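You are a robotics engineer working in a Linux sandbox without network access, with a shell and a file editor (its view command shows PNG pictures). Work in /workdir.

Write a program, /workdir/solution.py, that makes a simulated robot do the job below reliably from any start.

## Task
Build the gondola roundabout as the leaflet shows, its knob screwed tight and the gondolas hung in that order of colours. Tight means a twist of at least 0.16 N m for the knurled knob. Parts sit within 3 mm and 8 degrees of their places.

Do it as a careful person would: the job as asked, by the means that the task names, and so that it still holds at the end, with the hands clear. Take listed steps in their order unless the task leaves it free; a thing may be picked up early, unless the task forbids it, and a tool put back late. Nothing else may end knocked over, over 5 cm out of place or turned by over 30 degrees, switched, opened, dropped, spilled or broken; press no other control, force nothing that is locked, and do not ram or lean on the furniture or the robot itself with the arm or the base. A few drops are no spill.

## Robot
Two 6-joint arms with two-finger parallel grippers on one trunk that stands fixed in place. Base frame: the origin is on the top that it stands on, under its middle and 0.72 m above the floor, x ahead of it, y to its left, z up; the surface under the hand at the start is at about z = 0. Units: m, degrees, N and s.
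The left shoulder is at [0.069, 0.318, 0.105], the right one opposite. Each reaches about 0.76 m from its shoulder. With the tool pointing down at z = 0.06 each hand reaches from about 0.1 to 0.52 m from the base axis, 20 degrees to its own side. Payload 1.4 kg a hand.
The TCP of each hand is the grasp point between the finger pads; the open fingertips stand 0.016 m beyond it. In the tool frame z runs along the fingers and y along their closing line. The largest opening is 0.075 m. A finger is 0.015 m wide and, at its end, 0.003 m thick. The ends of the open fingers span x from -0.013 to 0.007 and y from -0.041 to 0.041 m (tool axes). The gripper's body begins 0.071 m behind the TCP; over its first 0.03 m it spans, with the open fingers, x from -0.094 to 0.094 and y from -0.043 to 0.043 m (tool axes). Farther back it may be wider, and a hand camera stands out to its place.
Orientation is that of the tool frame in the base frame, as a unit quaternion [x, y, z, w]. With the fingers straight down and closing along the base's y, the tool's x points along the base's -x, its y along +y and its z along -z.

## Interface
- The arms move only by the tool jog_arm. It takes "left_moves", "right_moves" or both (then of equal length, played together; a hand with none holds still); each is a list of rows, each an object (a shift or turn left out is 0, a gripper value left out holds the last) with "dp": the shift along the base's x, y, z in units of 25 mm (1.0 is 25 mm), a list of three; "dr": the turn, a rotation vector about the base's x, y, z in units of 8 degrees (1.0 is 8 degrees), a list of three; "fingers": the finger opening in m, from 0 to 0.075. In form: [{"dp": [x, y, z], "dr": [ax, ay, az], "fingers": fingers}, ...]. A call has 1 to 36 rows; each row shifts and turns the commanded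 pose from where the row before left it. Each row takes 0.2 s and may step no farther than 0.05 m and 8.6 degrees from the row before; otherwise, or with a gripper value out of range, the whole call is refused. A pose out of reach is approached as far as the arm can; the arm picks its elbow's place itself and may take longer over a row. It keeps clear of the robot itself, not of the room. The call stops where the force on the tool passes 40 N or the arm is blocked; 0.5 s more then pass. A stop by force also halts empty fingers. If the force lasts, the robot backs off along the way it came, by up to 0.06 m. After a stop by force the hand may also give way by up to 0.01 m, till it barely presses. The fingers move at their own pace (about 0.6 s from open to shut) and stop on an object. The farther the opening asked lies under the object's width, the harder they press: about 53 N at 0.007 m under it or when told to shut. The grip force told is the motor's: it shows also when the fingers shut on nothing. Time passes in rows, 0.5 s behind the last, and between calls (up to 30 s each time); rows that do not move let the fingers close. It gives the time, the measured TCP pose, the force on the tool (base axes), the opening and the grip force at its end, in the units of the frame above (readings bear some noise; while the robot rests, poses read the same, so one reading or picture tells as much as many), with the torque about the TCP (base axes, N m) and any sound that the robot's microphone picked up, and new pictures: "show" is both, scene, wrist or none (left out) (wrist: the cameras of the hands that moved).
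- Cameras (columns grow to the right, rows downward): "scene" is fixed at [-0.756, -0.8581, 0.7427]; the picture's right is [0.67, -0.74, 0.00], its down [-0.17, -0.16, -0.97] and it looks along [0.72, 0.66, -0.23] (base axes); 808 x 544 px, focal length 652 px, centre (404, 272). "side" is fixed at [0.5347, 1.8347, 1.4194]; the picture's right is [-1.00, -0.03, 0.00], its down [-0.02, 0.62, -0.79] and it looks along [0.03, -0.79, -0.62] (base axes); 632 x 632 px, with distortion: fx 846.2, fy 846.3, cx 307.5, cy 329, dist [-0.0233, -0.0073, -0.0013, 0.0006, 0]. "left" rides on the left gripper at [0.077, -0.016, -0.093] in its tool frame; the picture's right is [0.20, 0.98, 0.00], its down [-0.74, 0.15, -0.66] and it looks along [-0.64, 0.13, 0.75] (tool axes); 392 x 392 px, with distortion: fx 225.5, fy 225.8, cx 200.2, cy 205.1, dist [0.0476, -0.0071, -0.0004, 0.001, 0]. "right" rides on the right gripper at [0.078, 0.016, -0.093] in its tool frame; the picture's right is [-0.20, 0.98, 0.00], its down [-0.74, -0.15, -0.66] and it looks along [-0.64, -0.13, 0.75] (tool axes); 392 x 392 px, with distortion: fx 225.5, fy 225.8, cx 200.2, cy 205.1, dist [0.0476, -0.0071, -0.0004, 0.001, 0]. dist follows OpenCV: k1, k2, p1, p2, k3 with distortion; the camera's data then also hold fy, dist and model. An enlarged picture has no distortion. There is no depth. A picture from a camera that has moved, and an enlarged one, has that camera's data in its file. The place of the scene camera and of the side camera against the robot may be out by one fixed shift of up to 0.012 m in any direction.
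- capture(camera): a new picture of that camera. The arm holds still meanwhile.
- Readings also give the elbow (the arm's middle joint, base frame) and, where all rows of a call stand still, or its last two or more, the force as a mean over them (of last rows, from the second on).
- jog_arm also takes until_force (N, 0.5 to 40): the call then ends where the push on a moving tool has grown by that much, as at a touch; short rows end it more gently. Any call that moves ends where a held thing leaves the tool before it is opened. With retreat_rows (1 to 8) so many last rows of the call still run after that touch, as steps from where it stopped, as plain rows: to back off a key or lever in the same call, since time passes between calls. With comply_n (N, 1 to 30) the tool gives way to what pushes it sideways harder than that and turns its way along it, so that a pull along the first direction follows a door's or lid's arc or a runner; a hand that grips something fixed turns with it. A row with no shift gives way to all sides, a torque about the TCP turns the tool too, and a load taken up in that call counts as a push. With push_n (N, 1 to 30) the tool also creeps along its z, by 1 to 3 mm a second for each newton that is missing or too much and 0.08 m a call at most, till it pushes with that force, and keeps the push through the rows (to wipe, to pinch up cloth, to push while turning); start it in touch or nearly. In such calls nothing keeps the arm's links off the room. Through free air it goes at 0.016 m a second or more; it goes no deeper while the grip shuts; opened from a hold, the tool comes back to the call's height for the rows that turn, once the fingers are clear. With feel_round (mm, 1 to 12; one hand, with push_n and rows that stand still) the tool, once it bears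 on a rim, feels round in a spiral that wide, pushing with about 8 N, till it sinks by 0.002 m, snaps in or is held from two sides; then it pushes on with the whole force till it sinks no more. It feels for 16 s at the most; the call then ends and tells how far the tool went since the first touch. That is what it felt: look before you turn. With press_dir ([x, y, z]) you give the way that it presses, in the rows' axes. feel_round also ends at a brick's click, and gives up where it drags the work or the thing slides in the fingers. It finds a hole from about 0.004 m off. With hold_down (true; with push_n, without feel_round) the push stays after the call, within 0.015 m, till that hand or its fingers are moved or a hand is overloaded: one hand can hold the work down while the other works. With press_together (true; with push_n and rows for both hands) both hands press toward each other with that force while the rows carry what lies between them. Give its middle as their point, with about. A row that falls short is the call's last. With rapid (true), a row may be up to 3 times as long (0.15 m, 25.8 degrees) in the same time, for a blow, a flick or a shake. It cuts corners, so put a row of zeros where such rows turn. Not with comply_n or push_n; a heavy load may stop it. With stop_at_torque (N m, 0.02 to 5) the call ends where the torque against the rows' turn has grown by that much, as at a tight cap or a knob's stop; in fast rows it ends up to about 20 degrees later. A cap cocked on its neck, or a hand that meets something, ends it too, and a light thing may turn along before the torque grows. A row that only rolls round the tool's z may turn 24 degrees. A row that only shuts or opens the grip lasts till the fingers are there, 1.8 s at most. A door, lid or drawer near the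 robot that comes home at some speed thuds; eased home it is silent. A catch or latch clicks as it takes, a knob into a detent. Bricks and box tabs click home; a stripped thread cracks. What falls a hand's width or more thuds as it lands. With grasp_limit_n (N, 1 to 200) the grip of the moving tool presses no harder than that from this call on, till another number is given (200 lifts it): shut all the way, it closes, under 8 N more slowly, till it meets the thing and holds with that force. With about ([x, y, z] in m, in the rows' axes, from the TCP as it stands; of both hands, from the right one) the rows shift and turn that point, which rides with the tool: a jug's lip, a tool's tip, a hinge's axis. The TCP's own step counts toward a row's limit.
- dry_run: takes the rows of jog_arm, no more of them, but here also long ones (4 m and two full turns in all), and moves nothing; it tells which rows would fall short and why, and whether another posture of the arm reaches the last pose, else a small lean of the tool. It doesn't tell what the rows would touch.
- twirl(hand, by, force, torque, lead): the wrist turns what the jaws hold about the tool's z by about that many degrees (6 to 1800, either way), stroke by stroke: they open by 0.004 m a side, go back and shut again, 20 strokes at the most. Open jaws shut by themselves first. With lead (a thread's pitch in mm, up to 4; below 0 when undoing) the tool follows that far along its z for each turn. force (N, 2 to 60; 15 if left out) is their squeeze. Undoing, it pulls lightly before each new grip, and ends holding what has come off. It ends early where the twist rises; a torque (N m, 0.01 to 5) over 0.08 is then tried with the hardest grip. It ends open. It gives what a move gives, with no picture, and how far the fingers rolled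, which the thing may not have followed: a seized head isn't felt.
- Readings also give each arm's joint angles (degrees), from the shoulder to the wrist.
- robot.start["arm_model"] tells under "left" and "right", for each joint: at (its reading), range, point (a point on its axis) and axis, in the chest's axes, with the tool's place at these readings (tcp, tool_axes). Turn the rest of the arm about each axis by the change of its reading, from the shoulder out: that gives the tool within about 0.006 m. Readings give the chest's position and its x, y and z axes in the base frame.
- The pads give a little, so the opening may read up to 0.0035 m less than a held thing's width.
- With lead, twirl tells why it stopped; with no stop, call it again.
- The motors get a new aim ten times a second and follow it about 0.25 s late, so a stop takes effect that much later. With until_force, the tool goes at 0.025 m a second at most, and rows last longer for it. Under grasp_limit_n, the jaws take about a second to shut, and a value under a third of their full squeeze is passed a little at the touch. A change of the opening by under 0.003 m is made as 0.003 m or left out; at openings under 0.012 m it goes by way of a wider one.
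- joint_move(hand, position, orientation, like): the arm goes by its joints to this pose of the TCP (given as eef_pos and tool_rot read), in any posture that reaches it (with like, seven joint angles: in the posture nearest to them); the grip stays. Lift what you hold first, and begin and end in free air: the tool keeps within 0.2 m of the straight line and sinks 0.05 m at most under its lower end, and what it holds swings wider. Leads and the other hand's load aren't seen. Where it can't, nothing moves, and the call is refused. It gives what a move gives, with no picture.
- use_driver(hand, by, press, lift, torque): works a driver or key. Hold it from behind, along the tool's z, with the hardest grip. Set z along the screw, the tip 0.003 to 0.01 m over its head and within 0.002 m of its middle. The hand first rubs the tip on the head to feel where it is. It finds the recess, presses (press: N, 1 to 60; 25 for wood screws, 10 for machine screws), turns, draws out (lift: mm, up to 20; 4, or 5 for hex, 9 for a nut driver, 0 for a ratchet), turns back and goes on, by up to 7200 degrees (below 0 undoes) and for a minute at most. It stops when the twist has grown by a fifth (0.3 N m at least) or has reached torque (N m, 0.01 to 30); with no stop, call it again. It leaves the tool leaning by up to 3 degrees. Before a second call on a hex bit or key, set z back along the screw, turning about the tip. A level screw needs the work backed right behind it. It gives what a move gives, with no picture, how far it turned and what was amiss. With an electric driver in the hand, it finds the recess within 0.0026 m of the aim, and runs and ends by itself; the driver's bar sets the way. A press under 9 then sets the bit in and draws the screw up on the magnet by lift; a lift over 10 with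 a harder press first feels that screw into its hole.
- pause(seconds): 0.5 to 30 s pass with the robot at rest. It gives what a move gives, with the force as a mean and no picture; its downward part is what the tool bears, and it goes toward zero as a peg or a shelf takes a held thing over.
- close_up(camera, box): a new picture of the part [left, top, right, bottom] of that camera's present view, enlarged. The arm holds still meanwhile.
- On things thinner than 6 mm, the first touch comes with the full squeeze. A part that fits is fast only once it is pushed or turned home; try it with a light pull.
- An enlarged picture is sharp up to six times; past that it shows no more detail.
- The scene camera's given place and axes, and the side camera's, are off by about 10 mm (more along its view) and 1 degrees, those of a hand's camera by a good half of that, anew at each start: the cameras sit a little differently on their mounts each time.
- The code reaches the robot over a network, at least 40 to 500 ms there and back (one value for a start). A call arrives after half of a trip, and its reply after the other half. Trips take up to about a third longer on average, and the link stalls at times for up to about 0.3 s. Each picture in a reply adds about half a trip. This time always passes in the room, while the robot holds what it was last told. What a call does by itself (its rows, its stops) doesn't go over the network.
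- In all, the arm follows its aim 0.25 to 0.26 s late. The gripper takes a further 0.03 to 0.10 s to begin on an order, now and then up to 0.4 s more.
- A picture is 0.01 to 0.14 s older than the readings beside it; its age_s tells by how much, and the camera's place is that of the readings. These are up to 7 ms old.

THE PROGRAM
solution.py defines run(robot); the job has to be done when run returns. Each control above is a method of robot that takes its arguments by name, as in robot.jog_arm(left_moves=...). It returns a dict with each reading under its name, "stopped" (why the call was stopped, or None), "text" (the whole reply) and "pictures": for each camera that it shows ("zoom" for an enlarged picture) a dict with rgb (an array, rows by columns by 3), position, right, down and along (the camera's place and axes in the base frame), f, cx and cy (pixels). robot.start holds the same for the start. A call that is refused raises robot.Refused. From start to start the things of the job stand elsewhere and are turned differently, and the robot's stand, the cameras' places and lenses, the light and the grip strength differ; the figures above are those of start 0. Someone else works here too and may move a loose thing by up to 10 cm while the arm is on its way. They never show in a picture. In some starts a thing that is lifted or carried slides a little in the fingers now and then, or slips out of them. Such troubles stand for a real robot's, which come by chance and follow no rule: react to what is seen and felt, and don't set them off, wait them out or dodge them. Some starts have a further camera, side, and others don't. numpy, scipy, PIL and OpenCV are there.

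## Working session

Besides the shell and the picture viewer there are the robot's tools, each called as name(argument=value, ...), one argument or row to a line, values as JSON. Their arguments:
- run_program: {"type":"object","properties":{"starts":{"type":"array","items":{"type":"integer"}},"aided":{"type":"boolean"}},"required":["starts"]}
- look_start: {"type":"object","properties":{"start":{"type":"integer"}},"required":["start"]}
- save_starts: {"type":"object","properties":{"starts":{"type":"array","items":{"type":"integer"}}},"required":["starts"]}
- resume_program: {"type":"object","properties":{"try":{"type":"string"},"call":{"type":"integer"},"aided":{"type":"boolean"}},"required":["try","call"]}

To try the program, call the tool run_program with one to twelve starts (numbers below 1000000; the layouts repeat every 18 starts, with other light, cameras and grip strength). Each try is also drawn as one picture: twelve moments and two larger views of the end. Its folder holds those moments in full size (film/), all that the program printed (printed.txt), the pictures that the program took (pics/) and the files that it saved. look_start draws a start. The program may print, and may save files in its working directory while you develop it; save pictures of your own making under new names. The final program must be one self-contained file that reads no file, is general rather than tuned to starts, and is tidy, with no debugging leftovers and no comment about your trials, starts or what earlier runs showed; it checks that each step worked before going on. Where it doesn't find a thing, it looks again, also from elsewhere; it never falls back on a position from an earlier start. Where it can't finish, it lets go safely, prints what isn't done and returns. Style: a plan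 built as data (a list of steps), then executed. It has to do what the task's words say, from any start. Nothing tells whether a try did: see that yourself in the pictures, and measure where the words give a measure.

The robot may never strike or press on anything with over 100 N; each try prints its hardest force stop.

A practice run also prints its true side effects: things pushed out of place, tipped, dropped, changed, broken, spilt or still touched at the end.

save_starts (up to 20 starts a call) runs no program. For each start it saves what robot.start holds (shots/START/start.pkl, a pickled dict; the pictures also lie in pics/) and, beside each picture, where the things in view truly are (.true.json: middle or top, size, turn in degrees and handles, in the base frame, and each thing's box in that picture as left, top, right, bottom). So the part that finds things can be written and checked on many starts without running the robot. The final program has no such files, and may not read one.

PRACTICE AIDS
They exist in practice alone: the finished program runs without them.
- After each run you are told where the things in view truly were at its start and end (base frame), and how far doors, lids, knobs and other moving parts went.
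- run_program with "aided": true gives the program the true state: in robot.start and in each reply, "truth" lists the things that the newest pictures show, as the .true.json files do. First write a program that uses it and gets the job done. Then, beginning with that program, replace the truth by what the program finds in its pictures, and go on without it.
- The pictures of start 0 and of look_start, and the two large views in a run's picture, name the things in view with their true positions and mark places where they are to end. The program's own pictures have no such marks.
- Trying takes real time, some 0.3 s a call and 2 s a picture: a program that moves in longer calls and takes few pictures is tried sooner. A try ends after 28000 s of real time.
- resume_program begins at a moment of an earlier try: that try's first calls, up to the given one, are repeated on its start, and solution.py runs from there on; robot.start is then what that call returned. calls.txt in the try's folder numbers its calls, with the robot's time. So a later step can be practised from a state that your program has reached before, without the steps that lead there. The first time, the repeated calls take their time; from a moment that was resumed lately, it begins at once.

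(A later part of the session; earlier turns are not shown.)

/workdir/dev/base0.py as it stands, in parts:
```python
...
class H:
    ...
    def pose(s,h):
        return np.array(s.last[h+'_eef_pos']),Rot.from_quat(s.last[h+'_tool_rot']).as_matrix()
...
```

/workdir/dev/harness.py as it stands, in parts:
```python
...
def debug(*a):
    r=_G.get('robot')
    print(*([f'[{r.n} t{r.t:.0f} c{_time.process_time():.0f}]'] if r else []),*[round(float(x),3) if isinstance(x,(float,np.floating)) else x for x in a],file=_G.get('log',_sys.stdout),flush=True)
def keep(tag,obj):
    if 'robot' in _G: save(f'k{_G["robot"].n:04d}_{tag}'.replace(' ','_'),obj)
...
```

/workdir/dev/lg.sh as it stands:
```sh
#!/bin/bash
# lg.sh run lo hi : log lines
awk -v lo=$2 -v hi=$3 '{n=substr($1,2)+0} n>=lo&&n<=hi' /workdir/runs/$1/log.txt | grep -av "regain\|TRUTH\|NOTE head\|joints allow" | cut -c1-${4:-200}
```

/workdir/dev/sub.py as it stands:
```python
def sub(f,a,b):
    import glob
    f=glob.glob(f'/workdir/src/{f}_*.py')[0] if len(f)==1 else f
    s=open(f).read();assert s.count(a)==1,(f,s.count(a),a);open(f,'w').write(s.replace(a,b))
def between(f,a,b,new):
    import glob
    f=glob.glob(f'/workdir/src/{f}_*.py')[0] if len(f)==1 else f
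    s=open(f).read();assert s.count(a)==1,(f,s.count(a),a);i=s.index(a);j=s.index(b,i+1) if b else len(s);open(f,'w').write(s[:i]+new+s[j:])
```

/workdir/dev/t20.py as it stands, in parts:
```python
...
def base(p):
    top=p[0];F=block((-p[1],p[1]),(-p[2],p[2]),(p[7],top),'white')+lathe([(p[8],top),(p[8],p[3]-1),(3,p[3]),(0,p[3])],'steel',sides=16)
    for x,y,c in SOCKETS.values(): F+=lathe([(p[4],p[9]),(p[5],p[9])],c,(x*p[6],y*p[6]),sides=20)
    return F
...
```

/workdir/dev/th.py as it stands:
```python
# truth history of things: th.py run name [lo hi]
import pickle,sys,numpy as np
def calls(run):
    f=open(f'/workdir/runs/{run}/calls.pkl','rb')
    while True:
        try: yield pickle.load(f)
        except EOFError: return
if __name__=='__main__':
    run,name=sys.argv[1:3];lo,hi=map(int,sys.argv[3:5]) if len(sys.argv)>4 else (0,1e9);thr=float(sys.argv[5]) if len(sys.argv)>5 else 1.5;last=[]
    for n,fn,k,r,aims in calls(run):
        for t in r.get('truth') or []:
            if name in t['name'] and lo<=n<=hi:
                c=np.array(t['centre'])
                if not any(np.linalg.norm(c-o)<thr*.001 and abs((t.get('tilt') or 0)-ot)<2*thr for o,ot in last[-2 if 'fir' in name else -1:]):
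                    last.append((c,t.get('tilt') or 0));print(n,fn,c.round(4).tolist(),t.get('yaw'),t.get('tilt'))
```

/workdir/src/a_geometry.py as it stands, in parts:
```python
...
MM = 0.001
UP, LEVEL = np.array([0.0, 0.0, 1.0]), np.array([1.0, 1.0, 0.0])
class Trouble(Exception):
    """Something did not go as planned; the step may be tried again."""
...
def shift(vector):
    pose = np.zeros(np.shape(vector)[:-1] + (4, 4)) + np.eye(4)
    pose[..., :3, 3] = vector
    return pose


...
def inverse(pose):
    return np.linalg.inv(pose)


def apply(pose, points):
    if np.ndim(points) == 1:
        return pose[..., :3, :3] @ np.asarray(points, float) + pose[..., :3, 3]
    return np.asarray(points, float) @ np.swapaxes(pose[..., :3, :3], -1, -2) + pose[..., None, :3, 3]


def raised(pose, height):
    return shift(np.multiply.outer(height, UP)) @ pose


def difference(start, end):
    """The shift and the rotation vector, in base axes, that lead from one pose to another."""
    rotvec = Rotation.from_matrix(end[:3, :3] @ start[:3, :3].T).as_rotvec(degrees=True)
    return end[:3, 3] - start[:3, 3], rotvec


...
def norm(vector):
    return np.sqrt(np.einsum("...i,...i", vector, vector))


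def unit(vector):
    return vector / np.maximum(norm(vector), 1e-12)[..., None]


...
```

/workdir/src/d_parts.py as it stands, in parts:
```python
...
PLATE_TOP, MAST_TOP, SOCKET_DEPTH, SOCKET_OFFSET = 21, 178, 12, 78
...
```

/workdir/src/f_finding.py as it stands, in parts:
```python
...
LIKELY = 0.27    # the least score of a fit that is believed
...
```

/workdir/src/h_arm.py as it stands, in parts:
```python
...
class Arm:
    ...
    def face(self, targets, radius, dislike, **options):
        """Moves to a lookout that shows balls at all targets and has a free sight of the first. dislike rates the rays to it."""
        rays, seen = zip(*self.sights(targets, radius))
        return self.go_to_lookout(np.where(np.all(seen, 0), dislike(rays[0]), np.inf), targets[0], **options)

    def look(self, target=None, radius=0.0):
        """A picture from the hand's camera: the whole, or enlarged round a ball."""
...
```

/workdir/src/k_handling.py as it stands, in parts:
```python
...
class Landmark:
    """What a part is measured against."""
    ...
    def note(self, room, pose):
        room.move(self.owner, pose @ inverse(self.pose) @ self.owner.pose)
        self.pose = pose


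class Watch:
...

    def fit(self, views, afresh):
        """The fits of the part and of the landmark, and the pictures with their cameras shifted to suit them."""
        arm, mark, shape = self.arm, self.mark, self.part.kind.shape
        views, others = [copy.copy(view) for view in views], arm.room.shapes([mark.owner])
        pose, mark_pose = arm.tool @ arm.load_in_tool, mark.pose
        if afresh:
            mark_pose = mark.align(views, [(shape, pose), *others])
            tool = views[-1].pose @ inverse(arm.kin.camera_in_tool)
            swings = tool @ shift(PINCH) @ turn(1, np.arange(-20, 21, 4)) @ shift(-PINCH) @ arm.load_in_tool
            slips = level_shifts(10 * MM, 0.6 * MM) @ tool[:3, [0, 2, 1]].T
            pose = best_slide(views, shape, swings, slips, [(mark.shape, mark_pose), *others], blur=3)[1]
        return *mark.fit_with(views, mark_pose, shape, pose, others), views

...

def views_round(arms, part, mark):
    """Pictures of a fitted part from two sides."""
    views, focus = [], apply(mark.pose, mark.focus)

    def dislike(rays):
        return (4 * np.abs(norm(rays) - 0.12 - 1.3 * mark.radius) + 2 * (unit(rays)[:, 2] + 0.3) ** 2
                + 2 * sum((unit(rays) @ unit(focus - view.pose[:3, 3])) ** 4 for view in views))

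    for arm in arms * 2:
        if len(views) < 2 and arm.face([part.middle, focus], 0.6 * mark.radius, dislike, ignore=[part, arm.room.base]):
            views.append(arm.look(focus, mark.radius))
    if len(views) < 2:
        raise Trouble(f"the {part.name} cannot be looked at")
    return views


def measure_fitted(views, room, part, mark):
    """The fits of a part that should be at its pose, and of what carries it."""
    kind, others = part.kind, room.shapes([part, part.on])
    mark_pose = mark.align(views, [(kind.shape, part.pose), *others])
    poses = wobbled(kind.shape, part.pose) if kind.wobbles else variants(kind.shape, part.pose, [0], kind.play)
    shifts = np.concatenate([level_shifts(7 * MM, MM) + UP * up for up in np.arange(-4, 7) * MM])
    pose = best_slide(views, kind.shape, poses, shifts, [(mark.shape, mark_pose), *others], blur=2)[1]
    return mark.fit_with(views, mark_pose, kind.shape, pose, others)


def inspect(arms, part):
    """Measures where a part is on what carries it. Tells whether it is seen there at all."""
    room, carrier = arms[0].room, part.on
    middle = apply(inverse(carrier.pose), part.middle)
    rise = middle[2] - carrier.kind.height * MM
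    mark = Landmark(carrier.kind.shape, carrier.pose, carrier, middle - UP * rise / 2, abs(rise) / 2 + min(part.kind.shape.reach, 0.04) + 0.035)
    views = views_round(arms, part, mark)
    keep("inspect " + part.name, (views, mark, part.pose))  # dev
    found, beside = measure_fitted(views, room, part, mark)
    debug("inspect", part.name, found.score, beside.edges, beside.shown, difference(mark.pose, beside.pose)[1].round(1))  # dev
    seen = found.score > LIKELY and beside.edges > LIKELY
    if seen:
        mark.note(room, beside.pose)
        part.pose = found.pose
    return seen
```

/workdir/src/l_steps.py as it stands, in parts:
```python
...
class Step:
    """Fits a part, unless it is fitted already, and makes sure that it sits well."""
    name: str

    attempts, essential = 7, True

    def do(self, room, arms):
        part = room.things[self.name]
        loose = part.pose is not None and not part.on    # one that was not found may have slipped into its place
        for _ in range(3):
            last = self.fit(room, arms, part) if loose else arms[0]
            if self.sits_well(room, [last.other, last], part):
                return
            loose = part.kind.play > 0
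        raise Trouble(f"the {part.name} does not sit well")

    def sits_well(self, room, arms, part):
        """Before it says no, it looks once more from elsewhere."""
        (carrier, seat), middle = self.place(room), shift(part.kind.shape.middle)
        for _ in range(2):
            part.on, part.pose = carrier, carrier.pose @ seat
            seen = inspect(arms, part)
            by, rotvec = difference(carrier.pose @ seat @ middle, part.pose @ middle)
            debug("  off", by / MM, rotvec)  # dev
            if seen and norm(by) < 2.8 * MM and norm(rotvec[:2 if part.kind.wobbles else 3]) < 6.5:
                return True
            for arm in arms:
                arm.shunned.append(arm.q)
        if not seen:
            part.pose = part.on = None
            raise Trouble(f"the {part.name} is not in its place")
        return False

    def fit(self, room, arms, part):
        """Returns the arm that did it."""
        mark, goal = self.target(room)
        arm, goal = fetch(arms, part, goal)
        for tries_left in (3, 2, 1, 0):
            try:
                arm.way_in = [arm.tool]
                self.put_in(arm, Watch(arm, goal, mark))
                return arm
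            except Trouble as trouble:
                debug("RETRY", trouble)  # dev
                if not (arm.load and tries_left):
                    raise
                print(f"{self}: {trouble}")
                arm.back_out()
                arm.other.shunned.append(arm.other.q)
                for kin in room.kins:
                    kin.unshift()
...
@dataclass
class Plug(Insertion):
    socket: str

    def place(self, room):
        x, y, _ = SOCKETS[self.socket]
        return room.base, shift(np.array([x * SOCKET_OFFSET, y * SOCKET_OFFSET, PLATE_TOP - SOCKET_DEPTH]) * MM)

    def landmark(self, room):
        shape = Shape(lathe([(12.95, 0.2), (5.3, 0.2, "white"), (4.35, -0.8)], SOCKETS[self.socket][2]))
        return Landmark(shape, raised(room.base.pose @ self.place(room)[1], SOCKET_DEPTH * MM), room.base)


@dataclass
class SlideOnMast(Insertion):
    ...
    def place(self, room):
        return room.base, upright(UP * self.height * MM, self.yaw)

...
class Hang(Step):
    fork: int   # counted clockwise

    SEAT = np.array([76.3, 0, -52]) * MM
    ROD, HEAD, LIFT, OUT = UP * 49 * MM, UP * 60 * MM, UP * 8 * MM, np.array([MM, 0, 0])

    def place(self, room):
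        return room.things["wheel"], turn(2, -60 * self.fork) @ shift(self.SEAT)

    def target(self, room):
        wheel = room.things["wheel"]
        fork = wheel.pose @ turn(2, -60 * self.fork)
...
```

```bash
cd /workdir/dev; cat > e6.py <<'E'
from sub import *
between('k','def views_round','def measure_fitted','''def views_round(arms, part, mark):
    """Pictures of a fitted part from two sides, and from high enough to show the top of what carries it."""
    views, focus = [], apply(mark.pose, mark.focus)

    def dislike(rays):
        return (4 * np.abs(norm(rays) - 0.12 - 1.3 * mark.radius) + 7 * (unit(rays)[:, 2] + 0.42) ** 2
                + 2 * sum((unit(rays) @ unit(focus - view.pose[:3, 3])) ** 4 for view in views))

    for arm in arms * 2:
        if len(views) < 2 and arm.face([part.middle, focus], 0.6 * mark.radius, dislike, ignore=[part, arm.room.base]):
            views.append(arm.look(focus, mark.radius))
    if len(views) < 2:
        raise Trouble(f"the {part.name} cannot be looked at")
    return views


''')
between('k','def inspect(',None,'''def inspect(arms, part, mark):
    """Measures where a fitted part is beside a landmark on what carries it. Tells whether it is seen there at all."""
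    room, rise = arms[0].room, apply(inverse(part.on.pose), part.middle)[2] - part.on.kind.height * MM
    mark = replace(mark, focus=apply(inverse(mark.pose), part.middle - UP * rise / 2),
                   radius=abs(rise) / 2 + min(part.kind.shape.reach, 0.04) + 0.035)
    views = views_round(arms, part, mark)
    keep("inspect " + part.name, (views, mark, part.pose))  # dev
    found, beside = measure_fitted(views, room, part, mark)
    debug("inspect", part.name, found.score, beside.edges, beside.shown, difference(mark.pose, beside.pose)[1].round(1), [unit(part.middle - v.pose[:3, 3])[2].round(2) for v in views])  # dev
    seen = found.score > LIKELY and beside.edges > LIKELY
    if seen:
        mark.note(room, beside.pose)
        part.pose = found.pose
    return seen

''')
between('l','    attempts, essential = 7, True','    def fit(self','''    attempts, essential = 7, True
    leeway = (5, 5, 3), 6.5    # how far from its seat a part that sits well may seem: along the seat's axes, and in degrees

    def do(self, room, arms):
        part = room.things[self.name]
        loose = part.pose is not None and not part.on    # one that was not found may have slipped into its place
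        for _ in range(3):
            last = self.fit(room, arms, part) if loose else arms[0]
            if self.sits_well(room, [last.other, last], part):
                return
            loose = part.kind.play > 0
        raise Trouble(f"the {part.name} does not sit well")

    def gauge(self, room):
        """What the fitted part is measured against."""
        carrier = self.place(room)[0]
        return Landmark(carrier.kind.shape, carrier.pose, carrier)

    def sits_well(self, room, arms, part):
        """Before it says no, it looks twice more from elsewhere."""
        (carrier, seat), middle, (lengths, degrees) = self.place(room), shift(part.kind.shape.middle), self.leeway
        seen = False
        for _ in range(3):
            believed, part.on, part.pose = part.pose, carrier, carrier.pose @ seat
            if inspect(arms, part, self.gauge(room)):
                seen, (by, rotvec) = True, difference(middle, inverse(carrier.pose @ seat) @ part.pose @ middle)
                debug("  off", by / MM, rotvec)  # dev
                if norm(by / lengths) < MM and norm(rotvec[:2 if part.kind.wobbles else 3]) < degrees:
                    return True
            else:
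                part.pose = believed
            for arm in arms:
                arm.shunned.append(arm.q)
        if not seen:
            part.pose = part.on = None
            raise Trouble(f"the {part.name} is not in its place")
        return False

''')
sub('l','''class Plug(Insertion):
    socket: str

''','''class Plug(Insertion):
    socket: str

    leeway = (1.9, 1.9, 3.5), 6.5

''')
sub('l','''        return Landmark(shape, raised(room.base.pose @ self.place(room)[1], SOCKET_DEPTH * MM), room.base)
''','''        return Landmark(shape, raised(room.base.pose @ self.place(room)[1], SOCKET_DEPTH * MM), room.base)

    gauge = landmark
''')
sub('l','''    SEAT = np.array([76.3''','''    leeway = (4.5, 6, 3), 5
    SEAT = np.array([76.3''')
E
python e6.py; ./lg.sh 039_start38 1395 1500 170
```

```text
[1402 t2478 c138] measure [(0.78, 0.58, 0.58)] [-0.01, 1.28, -0.26] mm [0.15, 0.08, 3.79] deg [[-0.1, 0.0, -0.0], [0.0, -0.2, 0.2]] [ 0.   0.1 -0.1]
[1402 t2478 c138]   miss [-1.218  1.208 -0.7  ] 4.251
[1411 t2488 c138] measure [(0.79, 0.68, 0.54)] [0.44, 0.17, 0.05] mm [-0.08, 0.08, 5.13] deg [[-0.1, 0.0, 0.1], [-0.0, -0.0, 0.1]] [-0.  -0.1 -0.1]
[1411 t2488 c138]   miss [-0.291  0.312 -1.296] 5.43
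[1416 t2494 c138] measure [(0.74, 0.64, 0.55)] [0.14, -0.3, 0.12] mm [0.27, -0.25, 4.13] deg [[0.2, -0.0, 0.0], [0.0, -0.6, -0.1]] [-0.1 -0.2 -1.2]
[1416 t2494 c138]   miss [ 0.407  2.028 -0.459] 5.794
[1420 t2497 c140] measure [(0.76, 0.64, 0.3), (0.76, 0.67, 0.38)] [1.17, -0.83, 0.95] mm [-0.12, -0.1, 1.86] deg [[1.1, -0.3, 0.5], [-0.1, -0.5, 0.6]] [ -1.3  -0.3 -11.5]
[1420 t2497 c140]   miss [ 0.193 19.885 -1.008] 13.645
[1425 t2505 c142] measure [(0.77, 0.61, 0.23), (0.77, 0.7, 0.43)] [-0.16, 0.53, -0.76] mm [-0.12, 0.25, -0.92] deg [[-0.6, 0.2, -0.6], [0.2, 0.3, -0.6]] [ -0.5  -0.5 -17.
[1425 t2505 c142]   miss [-5.444 29.914 -1.982] 16.459
[1428 t2512 c142] RETRY the green gondola could not be lined up
[1433 t2522 c143] measure [(0.64, 0.7, 0.28), (0.75, 0.7, 0.37)] [-2.07, 1.54, 0.8] mm [0.26, 0.96, 1.18] deg [[0.9, 0.2, -0.1], [-0.3, 0.9, 1.1]] [  2.7   0.6 -15. ]
[1433 t2522 c143]   miss [-19.77   77.796  -2.683] 35.398
[1438 t2531 c145] measure [(0.65, 0.6, 0.33), (0.72, 0.6, 0.36)] [0.57, 3.62, -1.37] mm [-2.42, -0.62, 1.94] deg [[-0.1, 0.0, -0.1], [2.3, 6.2, -1.4]] [-0.   0.1  0.3]
[1438 t2531 c145]   miss [-5.873  0.931 -0.97 ] 2.993
[1442 t2536 c145] measure [(0.71, 0.72, 0.39)] [1.17, 0.35, -0.13] mm [1.24, -0.01, 0.61] deg [[1.0, 0.1, -0.0], [-0.1, -0.4, -0.2]] [ 0.1 -0.   0.9]
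[1442 t2536 c145]   miss [ 0.432 -0.586 -0.125] 0.916
[1445 t2538 c145] measure [(0.75, 0.5, 0.44)] [-0.54, -4.91, 0.08] mm [-1.4, -0.13, 1.95] deg [[0.5, 0.0, 0.0], [-0.2, -0.4, 0.0]] [ 0.1 -0.   0.4]
[1445 t2538 c145] entered [15.233 -3.945 -3.509] [0.98, -1.31, 0.52] [-0.02, -0.05, 0.02]
[1448 t2541 c145] measure [(0.79, 0.67, 0.44)] [0.36, -1.27, 0.37] mm [0.38, -0.28, 0.87] deg [[0.0, 0.0, 0.0], [-0.1, -0.2, 0.3]] [ 0.2  0.1 -0.1]
[1448 t2541 c145] entered [14.154 -5.293 -5.018] [0.49, -0.87, 0.47] [0.0, -0.03, 0.05]
[1448 t2541 c145] RETRY the green gondola does not go into its fork
[1454 t2551 c146] measure [(0.8, 0.81, 0.45), (0.79, 0.77, 0.5)] [-4.79, 4.46, -0.05] mm [0.86, 1.48, -1.67] deg [[-0.7, 0.1, 0.4], [0.1, -0.6, 0.1]] [-0.2  0.5  2.7]
[1454 t2551 c146]   miss [-8.214 64.744 -4.249] 20.703
[1459 t2559 c148] measure [(0.77, 0.77, 0.36), (0.76, 0.77, 0.39)] [2.23, -0.07, -0.67] mm [-0.27, 0.11, 2.86] deg [[0.1, -0.1, 0.1], [0.1, 0.9, -0.3]] [-0.1 -0.1 -2.5]
[1459 t2559 c148]   miss [ 0.286  6.977 -1.499] 5.477
[1464 t2565 c148] measure [(0.78, 0.79, 0.36)] [-1.27, -0.45, 0.1] mm [0.08, -0.22, -2.89] deg [[0.1, -0.0, 0.0], [-0.1, -0.6, -0.1]] [-0.1  0.  -0.6]
[1464 t2565 c148]   miss [ 0.763 -0.471  0.213] 2.382
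[1467 t2568 c148] measure [(0.77, 0.76, 0.34)] [0.51, -1.46, 0.06] mm [-0.51, -0.32, -0.01] deg [[0.1, -0.0, -0.0], [-0.1, -0.7, -0.6]] [ 0.1 -0.  -0.1]
[1467 t2568 c148] entered [12.491 -1.303 -3.611] [0.79, -1.39, 0.44] [0.01, 0.02, 0.03]
[1470 t2571 c148] measure [(0.75, 0.62, 0.43)] [0.33, -0.67, 0.65] mm [1.25, 0.29, 0.31] deg [[-0.1, 0.0, -0.1], [-0.1, -0.3, 0.8]] [ 0.   0.  -0.3]
[1470 t2571 c148]   miss [ 3.082 -0.    -1.068] 0.0
[1475 t2576 c148] measure [(0.74, 0.45, 0.48)] [0.13, 0.01, -0.28] mm [0.19, 0.23, -0.8] deg [[-0.1, 0.0, 0.1], [0.1, 0.6, 0.2]] [-0.  -0.  -0.2]
[1475 t2576 c148]   miss [-0.067  0.    -0.308] 0.0
[1478 t2578 c148] measure [(0.71, 0.76, 0.45)] [-0.2, 0.96, -0.16] mm [-0.36, -0.07, -1.04] deg [[0.0, 0.0, -0.2], [0.0, 0.1, -0.2]] [0.2 0.1 0.3]
[1478 t2578 c148]   miss [0.159 0.    0.61 ] 0.0
[1487 t2593 c150] inspect green gondola 0.743 0.566 0.896 [-0.3 -0.5 -0.3]
[1487 t2593 c150]   off [ 1.125  0.486 -0.712] [ 0.175 -0.243  1.1  ]
[1487 t2593 c150] ===== Recheck(step=Plug(name='blue flag', socket='near right')) 0
[1493 t2602 c150] inspect blue flag 0.742 0.872 0.699 [ 0. -0.  0.]
[1493 t2602 c150]   off [-0.292  0.587 -0.004] [-0.169  0.098  0.433]
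[1493 t2602 c150] ===== Recheck(step=Plug(name='red flag', socket='near left')) 0
[1499 t2611 c151] inspect red flag 0.717 0.876 0.589 [ 0. -0. -0.]
[1499 t2611 c151]   off [-0.987 -0.462  0.452] [ 0.496 -0.942  1.665]
[1499 t2611 c151] ===== Recheck(step=Plug(name='fir 1', socket='far right')) 0
```

```bash
cd /workdir/dev; ./lg.sh 039_start38 1345 1400 170; cat t47.py t24.py; python th.py 039_start38 wheel 1380 1480 0.5 | head; python th.py 039_start38 "blue gond" 1380 1480 1 | head -20
```

```text
[1346 t2394 c130] measure [(0.8, 0.77, 0.58)] [-0.79, 2.08, -0.12] mm [1.33, 0.84, -0.34] deg [[-0.0, -0.2, 0.5], [-0.2, 0.5, -0.2]] [-0.9  0.7 -0.6]
[1346 t2394 c130]   miss [-0.733 -0.    -0.778] 0.0
[1355 t2408 c132] inspect orange gondola 0.739 0.605 0.601 [-0.2  1.2 -0.8]
[1355 t2408 c132]   off [-0.953 -0.265 -0.295] [-0.177  0.015  3.91 ]
[1355 t2408 c132] ===== Hang(name='green gondola', fork=5) 0
[1355 t2408 c133] carry green gondola left grip 0 tilt 54 cost 4.041 0.562 (array([0.424, 0.11 , 0.101]), array([-0.012,  0.006,  1.   ]))
[1362 t2426 c134] sight green gondola 0.751 0.773 0.962 0.92 [-2.5, 1.26, -1.13] mm [-0.23, -0.08, 0.0] deg
[1363 t2428 c134] down [0.55, 0.13, 4.94] mm [-0.18, 0.03, 0.05] deg 0.027
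[1367 t2433 c134] gripped 0.014 0.016 49.8 [0.65, -0.36, -0.55] mm [-0.17, 0.31, -0.3] deg
[1374 t2448 c135] measure [(0.78, 0.68, 0.5), (0.79, 0.77, 0.42)] [-0.48, -0.35, -0.18] mm [-0.34, 0.64, -1.56] deg [[1.2, -0.4, 0.6], [0.2, -0.5, -0.8]] [ 0.2 -0.1 -0.2]
[1374 t2448 c135]   miss [15.589 -2.734 -4.162] 2.345
[1380 t2456 c136] measure [(0.81, 0.72, 0.57)] [1.51, -0.89, 0.88] mm [-0.02, -0.33, 0.71] deg [[0.3, -0.1, -0.1], [-0.2, 0.4, 0.8]] [0.  0.1 0.5]
[1380 t2456 c136]   miss [ 1.713 -0.857  1.08 ] 0.437
[1385 t2460 c137] measure [(0.83, 0.5, 0.57), (0.83, 0.5, 0.51)] [0.13, 0.41, -0.15] mm [-0.34, 0.05, 2.59] deg [[0.0, -0.0, 0.0], [-0.1, 0.2, -0.0]] [-0. -0. -0.]
[1385 t2460 c137]   miss [-0.129  1.085 -0.985] 2.927
[1391 t2468 c137] measure [(0.79, 0.5, 0.54)] [-0.97, -1.65, -0.29] mm [0.01, -0.18, 0.81] deg [[-0.1, 0.0, -0.1], [0.3, -0.8, -0.3]] [-0.   0.1  0.1]
[1391 t2468 c137]   miss [ 0.159 -2.122 -0.367] 1.053
[1394 t2470 c138] measure [(0.81, 0.5, 0.53)] [-0.16, -0.51, 0.43] mm [-0.18, 0.02, 3.49] deg [[0.0, -0.0, 0.1], [0.1, -0.3, 0.1]] [ 0.  -0.1 -0.1]
[1394 t2470 c138]   miss [ 1.008 -0.455  0.94 ] 4.674
# t47.py run step_k call... : clearance of the holding arm at these calls, using the step's state
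from t33 import *
from th import calls
run,k=sys.argv[1:3];B=load(f'../runs/{run}/k{int(k):04d}_step.pkl');want=list(map(int,sys.argv[4:]));B.room.things[sys.argv[3]].pose=None
for n,fn,kw,r,aims in calls(run):
    if n in want:
        for a in B.arms: a.read(r)
        print(n,[(a.side,a.q.round(),'tilt %.0f'%(180-lean(a.tool)),a.tool[:3,2].round(2),a.tool[:3,0].round(2),what(a,a.q)) for a in B.arms])
# t24.py pkl... : draw sight / measure pickles
from lib import *
ims=[]
for p in sys.argv[1:]:
    p=glob.glob('/workdir/runs/'+p+'*.pkl');p=[x for x in p if 'step' not in x][0];o=load(p);name=p.split('/')[-1][:-4].split('_',2)[2].replace('_',' ').rstrip(' 12');sh=KINDS[name].shape
    if 'sight' in p:
        v,pose,f=o;ims.append(draw(v,[(sh,f)],1))
    else:
        views,tool,lit,mark,(found,beside,vs)=o
        for v in vs: ims.append(draw(v,[(sh,found.pose),(mark.shape,beside.pose)],1,300))
S=int(os.environ.get('S',480));ims=[cv2.resize(i,(S,S),interpolation=cv2.INTER_AREA) for i in ims];W=int(os.environ.get('W',3))
while len(ims)%W and len(ims)>W: ims.append(ims[0]*0)
cv2.imwrite('m.png',np.vstack([np.hstack(ims[i:i+W]) for i in range(0,len(ims),W)])[...,::-1])
1380 close_up [0.36, 0.145, 0.164] 149.0 1
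1412 jog_arm [0.36, 0.145, 0.164] 147.0 2
1414 jog_arm [0.36, 0.145, 0.164] 147.0 1
1417 jog_arm [0.36, 0.145, 0.164] 139.0 2
1421 jog_arm [0.36, 0.145, 0.164] 121.0 3
1422 jog_arm [0.36, 0.144, 0.164] 120.0 3
1426 jog_arm [0.36, 0.145, 0.164] 106.0 2
1429 jog_arm [0.361, 0.144, 0.164] 113.0 0
1434 jog_arm [0.36, 0.144, 0.164] 108.0 0
1480 jog_arm [0.36, 0.145, 0.164] 104.0 1
1380 close_up [0.359, 0.069, 0.137] -126.0 1
1412 jog_arm [0.358, 0.069, 0.138] -127.0 2
1413 jog_arm [0.357, 0.069, 0.138] -127.0 2
1417 jog_arm [0.346, 0.07, 0.138] -136.0 2
1418 jog_arm [0.345, 0.07, 0.138] -136.0 2
1421 jog_arm [0.323, 0.078, 0.139] -154.0 3
1423 jog_arm [0.322, 0.078, 0.139] -154.0 3
1426 jog_arm [0.307, 0.089, 0.138] -168.0 2
1427 jog_arm [0.307, 0.09, 0.138] -168.0 2
1429 jog_arm [0.317, 0.083, 0.137] -154.0 0
1434 jog_arm [0.311, 0.087, 0.137] -159.0 0
1455 jog_arm [0.308, 0.089, 0.137] -162.0 0
1465 jog_arm [0.307, 0.089, 0.137] -162.0 0
1468 jog_arm [0.307, 0.09, 0.137] -162.0 0
1480 jog_arm [0.306, 0.092, 0.136] -163.0 1
```

```bash
cd /workdir/dev; python t47.py 039_start38 1355 "green gondola" 1380 1394 1411 1412 1416 1417; W=4 S=400 python t24.py 039_start38/k1411 039_start38/k1416 039_start38/k1420 039_start38/k1425
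```

```text
Traceback (most recent call last):
  File "/workdir/dev/t47.py", line 7, in <module>
    for a in B.arms: a.read(r)
                     ~~~~~~^^^
  File "/workdir/src/h_arm.py", line 102, in read
    told, solved = self.kin.joints_of(reply[f"{self.side}_joint angles"]), self.kin.flange_joints(self.kin.flange_read(reply))
                                      ~~~~~^^^^^^^^^^^^^^^^^^^^^^^^^^^^^
KeyError: 'left_joint angles'
```

View /workdir/dev/m.png

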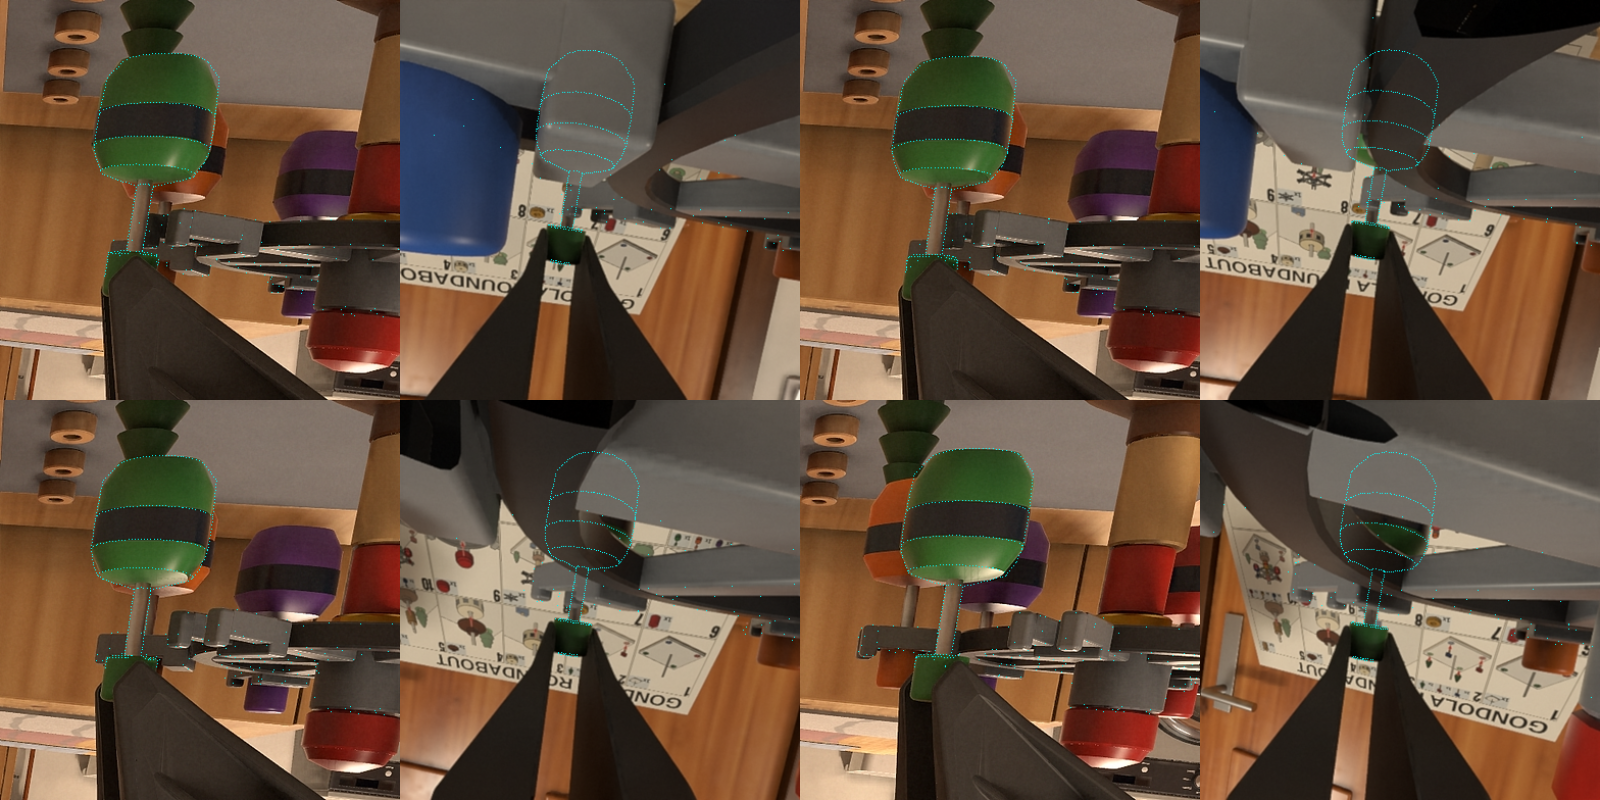

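```bash
cd /workdir; cat src/j_grasps.py src/i_survey.py
```

```text
# ---------------------------------------------------------------- choosing how to hold a part

GAPES = np.array([5.5, 4.2, 3]) * MM   # how far each open finger may stand off a part
TILTS, SPINS = np.arange(-150, 151, 6), np.arange(0, 360, 15)
EXTRA_CARRY = 4.0                      # what setting a part down on the way costs


@dataclass(eq=False)
class Station:
    """A pose at which a part is taken or left."""
    pose: np.ndarray
    laden: np.ndarray   # the shift from there at which the hand, with the part, is in free air
    empty: np.ndarray   # the same for the hand alone
    give: float = 0.0   # how far what carries the part there yields to the fingertips

    @property
    def way(self):
        return np.r_[[self.empty], np.linspace(self.laden, 0, 4)]

    def way_in(self, tool):
        """The laden tool comes in level, if at all, and then goes down to this pose."""
        return [shift(self.laden) @ tool] + [raised(tool, self.laden[2])] * bool(self.laden[:2].any())


def table_station(kind, pose):
    """A part on the table is reached from straight above."""
    rise = 0.055 if lean(pose) < 45 and kind.height - kind.grips[0][0] > 20 else 0.04
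    return Station(pose, UP * rise, UP * rise)


@lru_cache(None)
def grasps_of(kind):
    """By grip, tilt and spin: the tool in the part's frame, the part's width, and whether the hand fits there."""
    heights, widths = np.transpose(kind.grips) * MM
    tools = raised(pointing(SPINS, TILTS[:, None]) @ shift(-PINCH), heights[:, None, None])
    widths = widths[:, None, None] + np.zeros(tools.shape[:3])
    fits = np.ones(widths.shape, bool)
    if kind.shape.period == 180:    # a flag is held by the faces or by the edges of its cloth
        widths[0][:, SPINS % 180 == 90] = FLAG_THICKNESS * MM
        fits[..., SPINS % 90 > 0] = False
    if kind.shape.period == 60:     # the camera is to look down between the wheel's spokes
        fits[..., SPINS % 60 != 30] = False
    for grip, (_, width) in enumerate(kind.grips):
        finger = FINGER_BALLS + (0, width * MM / 2 + 2 * MM, 0, 0)
        hand = np.r_[HAND_BALLS, LEFT_CAMERA_BALLS, finger, finger * (1, -1, 1, 1)]
        fits[grip] &= gaps_to([kind.solids], placed(tools[grip], hand)).min(-1) > 1.5 * MM
        if heights[grip] > (kind.height - 4) * MM:
            fits[grip, np.abs(TILTS) > 72] = False
    return tools, widths, fits


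def strain(arm, tools, station, width, ignore, least_gap=2 * MM):
    """How awkward it is to bring the tool to each of these poses at a station; infinite if it cannot be done."""
    q, hand = arm.kin.joints(shift(station.way)[:, None] @ tools), hand_balls(arm.kin, width + 2 * GAPES[-1])
    hand[hand[:, 3] < 4 * MM, 3] -= station.give
    slack, costs = arm.kin.slack(q).min(0), np.full(len(tools), np.inf)
    for batch in batches(np.flatnonzero((slack > 2) & (np.abs(q[..., 4]).max(0) < 76)), 200):
        batch = batch[arm.clearance(q[-1, batch], hand, ignore, alone=True) > least_gap]
        for some in batches(batch, 60):
            gap = arm.clearance(q[:, some], hand, ignore, alone=True).min(0).clip(least_gap)
            costs[some] = np.where(gap > least_gap, 8 * MM / gap + (9 * MM / gap) ** 2, np.inf)
    return costs + np.nan_to_num(5 / slack.clip(1) + (q[-1, :, 4] / 55) ** 2 + (q[-1, :, 5] / 150) ** 2
                                 + 5 * arm.aversion(q).max(0))


def opening_for(arm, tool, width, ignore):
    """How wide to open round a part here, so that the fingers clear both the part and what stands round it."""
    q = arm.kin.joints(raised(tool, np.array([0, 0.01, 0.02])))
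    gaps = [arm.clearance(np.where(np.isnan(q), arm.q, q), hand_balls(arm.kin, width + 2 * gape), ignore).min() for gape in GAPES]
    return width + 2 * GAPES[np.argmax(np.minimum(gaps, GAPES) + 0.5 * GAPES)]


@dataclass
class Carry:
    """An arm takes a part at one station and brings it to another."""
    part: Thing
    arm: Arm
    tool_in_part: np.ndarray
    width: float
    start: Station
    end: Station
    cost: float


class Chooser:
    """Plans how a part gets to its goal: at once, or set down and taken anew on the way."""

    def __init__(self, room, arms, part, ignore=()):
        self.room, self.arms, self.part, self.kind, self.ignore = room, arms, part, part.kind, [part, *ignore]
        self.tools, self.widths, self.fits = grasps_of(part.kind)

    def costs(self, station):
        """By arm, grip, tilt and spin: how awkward that grasp is at this station."""
        tools = station.pose @ self.tools
        slant = np.abs(tools[..., 2, 1])                    # of the line between the pads
        thinnest = 8.5 * MM * (lean(station.pose) < 45)     # a peg's stem can be got at only while it lies
        costs = np.full((len(self.arms),) + self.widths.shape, np.inf)
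        for own, arm in zip(costs, self.arms):
            for width in np.unique(self.widths[self.widths > thinnest]):
                some = self.fits & (slant < 0.45) & (self.widths == width)
                own[some] = strain(arm, tools[some], station, width, self.ignore)
        costs[:, 1:] += 0.7
        return costs + 10 * slant ** 2

    def with_symmetry(self, costs):
        """A part may be left in any pose that looks the same, so each grasp costs as little as the best of its like."""
        like = (SPINS[:, None] - SPINS) % (self.kind.shape.period or 1) == 0
        return np.where(like, costs[..., None, :], np.inf).min(-1)

    def free_spots(self, count):
        """Level, roomy places for setting the part down, near the middle of the table first."""
        radius, round_about = max(self.kind.shape.reach, 0.03), heading(np.arange(0, 360, 30))
        places = grid(np.arange(0.16, 0.45, 0.01), np.arange(-0.35, 0.6, 0.01), 0.0)
        under, beside = (self.room.level(places[:, None] + round_about * r) for r in (min(radius + 0.012, 0.055), radius + 0.012))
        places[:, 2] = under.min(1).clip(0, TRAY_TOP * MM)
        space = np.min([solid.distances(places + UP * 0.015) for group in self.room.obstacles([self.part]) for solid in group], 0)
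        worth = np.minimum(space - radius, 0.05) - 0.15 * norm(places - (0.26, 0.02, 0)) + places[:, 2]
        worth[(np.maximum(under, beside).max(1) > places[:, 2]) | (space < 0.92 * radius + 0.006)] = -np.inf
        for _ in range(count):
            if np.isfinite(worth.max()):
                spot = places[worth.argmax()]
                worth[norm(places - spot) < 0.09] = -np.inf
                yield spot

    def relays(self, spot):
        """The stations at which the part could rest on this spot, the safest first."""
        kind = self.kind
        poses = list(upright(spot, np.arange(0, kind.shape.period or 1, max(kind.shape.period // 4, 1))))
        if kind.lying and (self.part.pose is None or lean(self.part.pose) > 45 or not kind.steady):
            lying = raised(turn(2, np.arange(0, 360, 30)) @ turn(1, kind.lying[0]), kind.lying[1] * MM)
            poses += list(shift(spot - apply(lying, kind.shape.middle) * LEVEL) @ lying)
        return sorted((table_station(kind, pose) for pose in poses
                       if gaps_to(self.room.obstacles([self.part]), placed(pose, kind.balls)).min() > 6 * MM), key=self.toll)

    def toll(self, relay):
        """What it costs to set the part down there: a peg that is stood on the table may topple."""
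        return EXTRA_CARRY * (1 if self.kind.steady or lean(relay.pose) > 45 else 8)

    def final_costs(self, goal):
        """At the goal a part is held by its upper end, best by the nearer arm and so that the camera sees under it."""
        costs, reaches = self.costs(goal), np.array([norm(goal.pose[:3, 3] - arm.kin.foot) for arm in self.arms])
        costs[:, [height < 0.4 * self.kind.height for height, _ in self.kind.grips]] = np.inf
        aside = norm(apply(self.tools, self.arms[0].kin.camera_in_tool[:3, 3] * (1, 0, 1))[..., :2])
        return costs + 20 * (1 - aside / 0.065).clip(0) + 40 * (reaches - reaches.min())[:, None, None, None]

    def best(self, start, plans):
        """The cheapest carry; plans holds the costs of all grasps for each station that it may end at."""
        end = min(plans, key=lambda station: plans[station].min())
        number, *grasp = np.unravel_index(plans[end].argmin(), plans[end].shape)
        debug("carry", self.part.name, self.arms[number].side, "grip", grasp[0], "tilt", TILTS[grasp[1]], "cost", plans[end].min(), self.costs(start)[(number, *grasp)], (end.pose[:3, 3], end.pose[:3, 2]))  # dev
        return Carry(self.part, self.arms[number], self.tools[tuple(grasp)], self.widths[tuple(grasp)], start, end, plans[end].min())

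    def first_carry(self, goal):
        """The first carry of the best plan. A part that sits badly in its place is taken out the way it came in."""
        start = replace(goal, pose=self.part.pose) if self.part.on else table_station(self.kind, self.part.pose)
        first, last = self.costs(start), self.with_symmetry(self.final_costs(goal))
        plans, takes = {goal: first + last}, {}
        for spot, detours in zip(self.free_spots(5), (1.5, 3, 6, 15, 30)):
            enough = first.min() + last.min() + detours * EXTRA_CARRY
            if min(total.min() for total in plans.values()) <= enough:
                break
            takes.update({relay: self.costs(relay) for relay in self.relays(spot)})
            leaves = {relay: self.with_symmetry(costs) + self.toll(relay) for relay, costs in takes.items()}
            onward = np.min([last] + [leaves[relay] + (takes[relay] + last).min() for relay in takes], 0)
            plans.update({relay: first + leaves[relay] + (takes[relay] + onward).min() for relay in takes})
        return self.best(start, plans)

    def carry_aside(self):
        start = table_station(self.kind, self.part.pose)
        first, relays = self.costs(start), [relay for spot in self.free_spots(2) for relay in self.relays(spot)]
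        plans = {relay: first + self.with_symmetry(self.costs(relay)) + self.toll(relay) for relay in relays}
        return self.best(start, plans or {start: first + np.inf})


def next_carry(room, arms, part, goal):
    """What to carry next so as to bring a part to its goal: the part, or a loose neighbour that is in the way."""
    def distance(other):
        return min(norm(other.middle - part.middle), norm(other.middle - goal.pose[:3, 3]))

    def cost_without(others):
        return Chooser(room, arms, part, others).first_carry(goal).cost + 1.5 * EXTRA_CARRY * len(others)

    carry = Chooser(room, arms, part).first_carry(goal)
    near = [other for other in room.parts if other is not part and other.pose is not None and not other.on and distance(other) < 0.2]
    if near and carry.cost > 6 * EXTRA_CARRY:
        cost = cost_without(near)
        for other in sorted(near, key=distance, reverse=True):
            fewer = [one for one in near if one is not other]
            if cost - 1.5 * EXTRA_CARRY * len(fewer) < carry.cost:
                cost, near = min((cost, near), (cost_without(fewer), fewer), key=lambda choice: choice[0])
        if cost < carry.cost:
            asides = [Chooser(room, arms, other).carry_aside() for other in near]
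            carry = min([carry, *asides], key=lambda one: one.cost)
    if np.isinf(carry.cost):
        raise Trouble(f"no way to hold the {part.name} was found")
    return carry


# ---------------------------------------------------------------- the survey

def grid(xs, ys, z):
    return np.array(list(itertools.product(xs, ys, [z])))


def cells_round(place, radius):
    return norm((TABLE_GRID - place)[..., :2]) < radius


class Surveyor:
    """Looks over the table with both hands' cameras, calibrates the arms and finds the things."""

    def __init__(self, room, arms):
        self.room, self.arms, self.views = room, arms, []
        self.kins = [arm.kin for arm in arms]

    def cover(self, arm, points, need, count, near, variety=0.0):
        """Takes up to count pictures that best show the points that need it, from as near as near (m)."""
        def worth(rays):
            return np.minimum(near / norm(rays), 1) ** 2 * (0.15 - 0.55 * unit(rays)[:, 2])

        promise = np.array([worth(rays) * seen for rays, seen in arm.sights(points, 0.012)], np.float16)
        novelty = np.full(len(arm.lookouts), 90.0)
        for _ in range(count):
            gains = sum(wanted * row.astype(np.float32) for wanted, row in zip(need, promise))
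            if not arm.go_to_lookout(-gains / gains.max() * (novelty > 20) - variety * novelty / 90):
                break
            view = arm.look()
            self.views.append(view)
            eye = view.pose[:3, 3]
            shown = view.shows(view.project(points), 8) & (view.depth(points) > 0.05)
            shown &= gaps_to([self.room.fixtures], sight_lines(eye, points)).min(1) > 0
            need *= 1 - worth(points - eye) * shown
            novelty = np.minimum(novelty, norm(arm.lookouts - arm.q))

    def adjust(self, tolerances):
        """Adjusts the arms' calibration and the things' poses to all the pictures."""
        for tolerance in tolerances:
            sightings = []
            for thing in self.room.standing([self.room.leaflet]):
                shape, others = thing.kind.shape, self.room.shapes([thing])
                views = self.views if shape.reach > 0.1 else best_views(self.views, thing.middle, shape.reach, 6)
                found = [find_edges(view, shape, thing.pose, tolerance, others, 500 if shape.reach > 0.1 else 120) for view in views]
                sightings += [(thing, edges.weigh(thing.pose)) for edges in found if len(edges.points) > 30]
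            calibrate(self.kins, sightings, 2)

    def raise_hands(self):
        for arm in self.arms:
            arm.swing(np.array([arm.q[0], 0, 62, 80, 0, arm.q[5]]))
            arm.regain_aim()
            arm.play([arm.aim] * 3, WIDE, show="wrist")
            arm.kin.take_mount(arm.reply)

    def find_bearings(self):
        """From high up, finds the fingers, the base, the tray and the leaflet, and by that the furniture."""
        room, points = self.room, grid(np.arange(0.15, 0.5, 0.06), np.arange(-0.45, 0.5, 0.06), 0.03)
        for arm in self.arms:
            self.cover(arm, points, np.ones(len(points)), 5, 0.5, variety=0.2)
            locate_fingers(arm.kin, [view for view in self.views if view.kin is arm.kin])
            arm.set_fingers(0.0)
            arm.go(arm.home)
        for view in self.views:
            view.place()
            view.hide([apply(view.tool, block) for block in gripper_blocks(view.opening)], 3)
        room.base.pose = locate_base(self.views)
        calibrate(self.kins, sight_base(self.views, room.base), 4)
        room.tray.pose = locate_tray(self.views, room.base)
        room.leaflet.pose = locate_leaflet(self.views, room.tray, room.shapes())
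        room.unseen = UNSEEN_PARTS

    def calibrate_arms(self):
        """Looks at the base from unlike postures, and adjusts the arms' models to the pictures."""
        base = self.room.base
        points = apply(base.pose, np.r_[grid((-90, 0, 90), (-90, 0, 90), PLATE_TOP), [(0, 0, MAST_TOP)] * 2] * MM)
        for arm in self.arms:
            arm.place_lookouts()
            self.cover(arm, points, np.ones(len(points)), 4, 0.3, variety=0.5)
            arm.go(arm.home)
        calibrate(self.kins, sight_base(self.views, base), 4)
        for view in self.views:
            view.place()
        self.room.tray.pose = locate_tray(self.views, base)
        self.adjust([3 * MM, MM])

    def look_over_table(self):
        """Returns new pictures of the whole table."""
        first = len(self.views)
        points = apply(self.room.tray.pose, grid(np.arange(-0.35, 0.31, 0.05), np.arange(-0.66, 0.5, 0.05), 0.02))
        points = points[(gaps_to([self.room.fixtures], np.insert(points, 3, 0.0, 1)) > 0.01) & (points[:, 0] > -0.1)]
        need = np.where(self.room.level(points) > 0, 1.0, 0.5)
        for arm in self.arms:
            own = norm(points - arm.kin.foot) < norm(points - arm.other.kin.foot) + 0.05
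            arm.place_lookouts()
            self.cover(arm, points[own], need[own] * arm.random.uniform(0.5, 1, own.sum()), 4 + int(8 * own.mean()), 0.25)
            arm.go(arm.home)
        return self.views[first:]

    def look_round(self, place, radius, count):
        """Returns new pictures of the table round a place."""
        first, arm = len(self.views), min(self.arms, key=lambda a: norm(place - a.kin.foot))
        points = place * LEVEL + level_shifts(radius, radius / 3) + UP * 0.025
        self.cover(arm, points, np.ones(len(points)), count, 0.12 + radius, variety=0.3)
        return self.views[first:]

    def find(self, part, views, cells):
        """Looks for a part in these pictures; at a doubtful find, it takes a closer look."""
        for _ in range(2):
            found = locate_part(self.room, part.kind, views, cells)
            if found and found.score < min(part.kind.sure, 1.3 * LIKELY):
                place = apply(found.pose, part.kind.spot)
                debug("doubt", part.name, found.score, place)  # dev
                cells = cells & ~cells_round(place, 0.03)
                found = locate_part(self.room, part.kind, self.look_round(place, 0.04, 3), cells_round(place, 0.06))
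                if not found or found.score < LIKELY:
                    continue
            part.pose = found and found.pose
            debug("found", part.name, found and (round(found.score, 2), found.pose[:3, 3], lean(found.pose).round()))  # dev
            break

    def find_parts(self, views):
        """Finds all parts whose place is not known, the most telling ones first."""
        for fresh in (False, True):
            missing = [part for part in self.room.parts if part.pose is None]
            if missing and fresh:
                views = self.look_over_table()
            for part in sorted(missing, key=lambda p: list(KINDS.values()).index(p.kind)):
                self.find(part, views, cells_round(UP, np.inf))

    def survey(self):
        room = self.room
        self.raise_hands()
        for tries_left in (2, 1, 0):
            try:
                self.find_bearings()
                overviews = list(self.views)
                self.calibrate_arms()
                views = overviews + self.look_over_table()
                self.adjust([3 * MM, MM, 0.3 * MM])
                room.leaflet.pose = locate_leaflet(overviews, room.tray, room.shapes([room.leaflet]))
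                self.find_parts(views)
                self.adjust([MM, 0.3 * MM])
                self.views, room.unseen = [], []
                return
            except Trouble as trouble:
                if not tries_left:
                    raise
                print(f"Survey: {trouble}")
                self.start_afresh()

    def start_afresh(self):
        """Forgets what has been found, so that it is looked for from elsewhere."""
        for arm in self.arms:
            arm.shunned += [arm.q] + [view.q for view in self.views if view.kin is arm.kin]
            arm.go(arm.home)
            arm.set_fingers(WIDE)
        for kin in self.kins:
            kin.set_calibration(np.zeros_like(ARM_SPREAD))
        for thing in self.room.standing():
            thing.pose = None
        self.views, self.room.unseen = [], UNSEEN_FURNITURE

    def take_stock(self):
        """Looks over the table anew, and finds again whatever is no longer where it was."""
        room = self.room
        self.views, room.unseen = [], UNSEEN_PARTS
        views = self.look_over_table()
        for thing in [room.base] + [part for part in room.parts if part.pose is not None and not part.on]:
            shape = thing.kind.shape
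            found = fit(best_views(views, thing.middle, 0.5 * shape.reach, 5), shape, thing.pose,
                        RESTING if thing is room.base else STANDING, room.shapes([thing]), tolerance=3 * MM, count=150)
            debug("stock", thing.name, found.score, dmm(thing.pose, found.pose))  # dev
            if thing is room.base:
                room.move(thing, found.pose if found.score > LIKELY else locate_base(views))
            else:
                thing.pose = found.pose if found.score > thing.kind.sure else None
        self.find_parts(views)
        self.views, room.unseen = [], []
```

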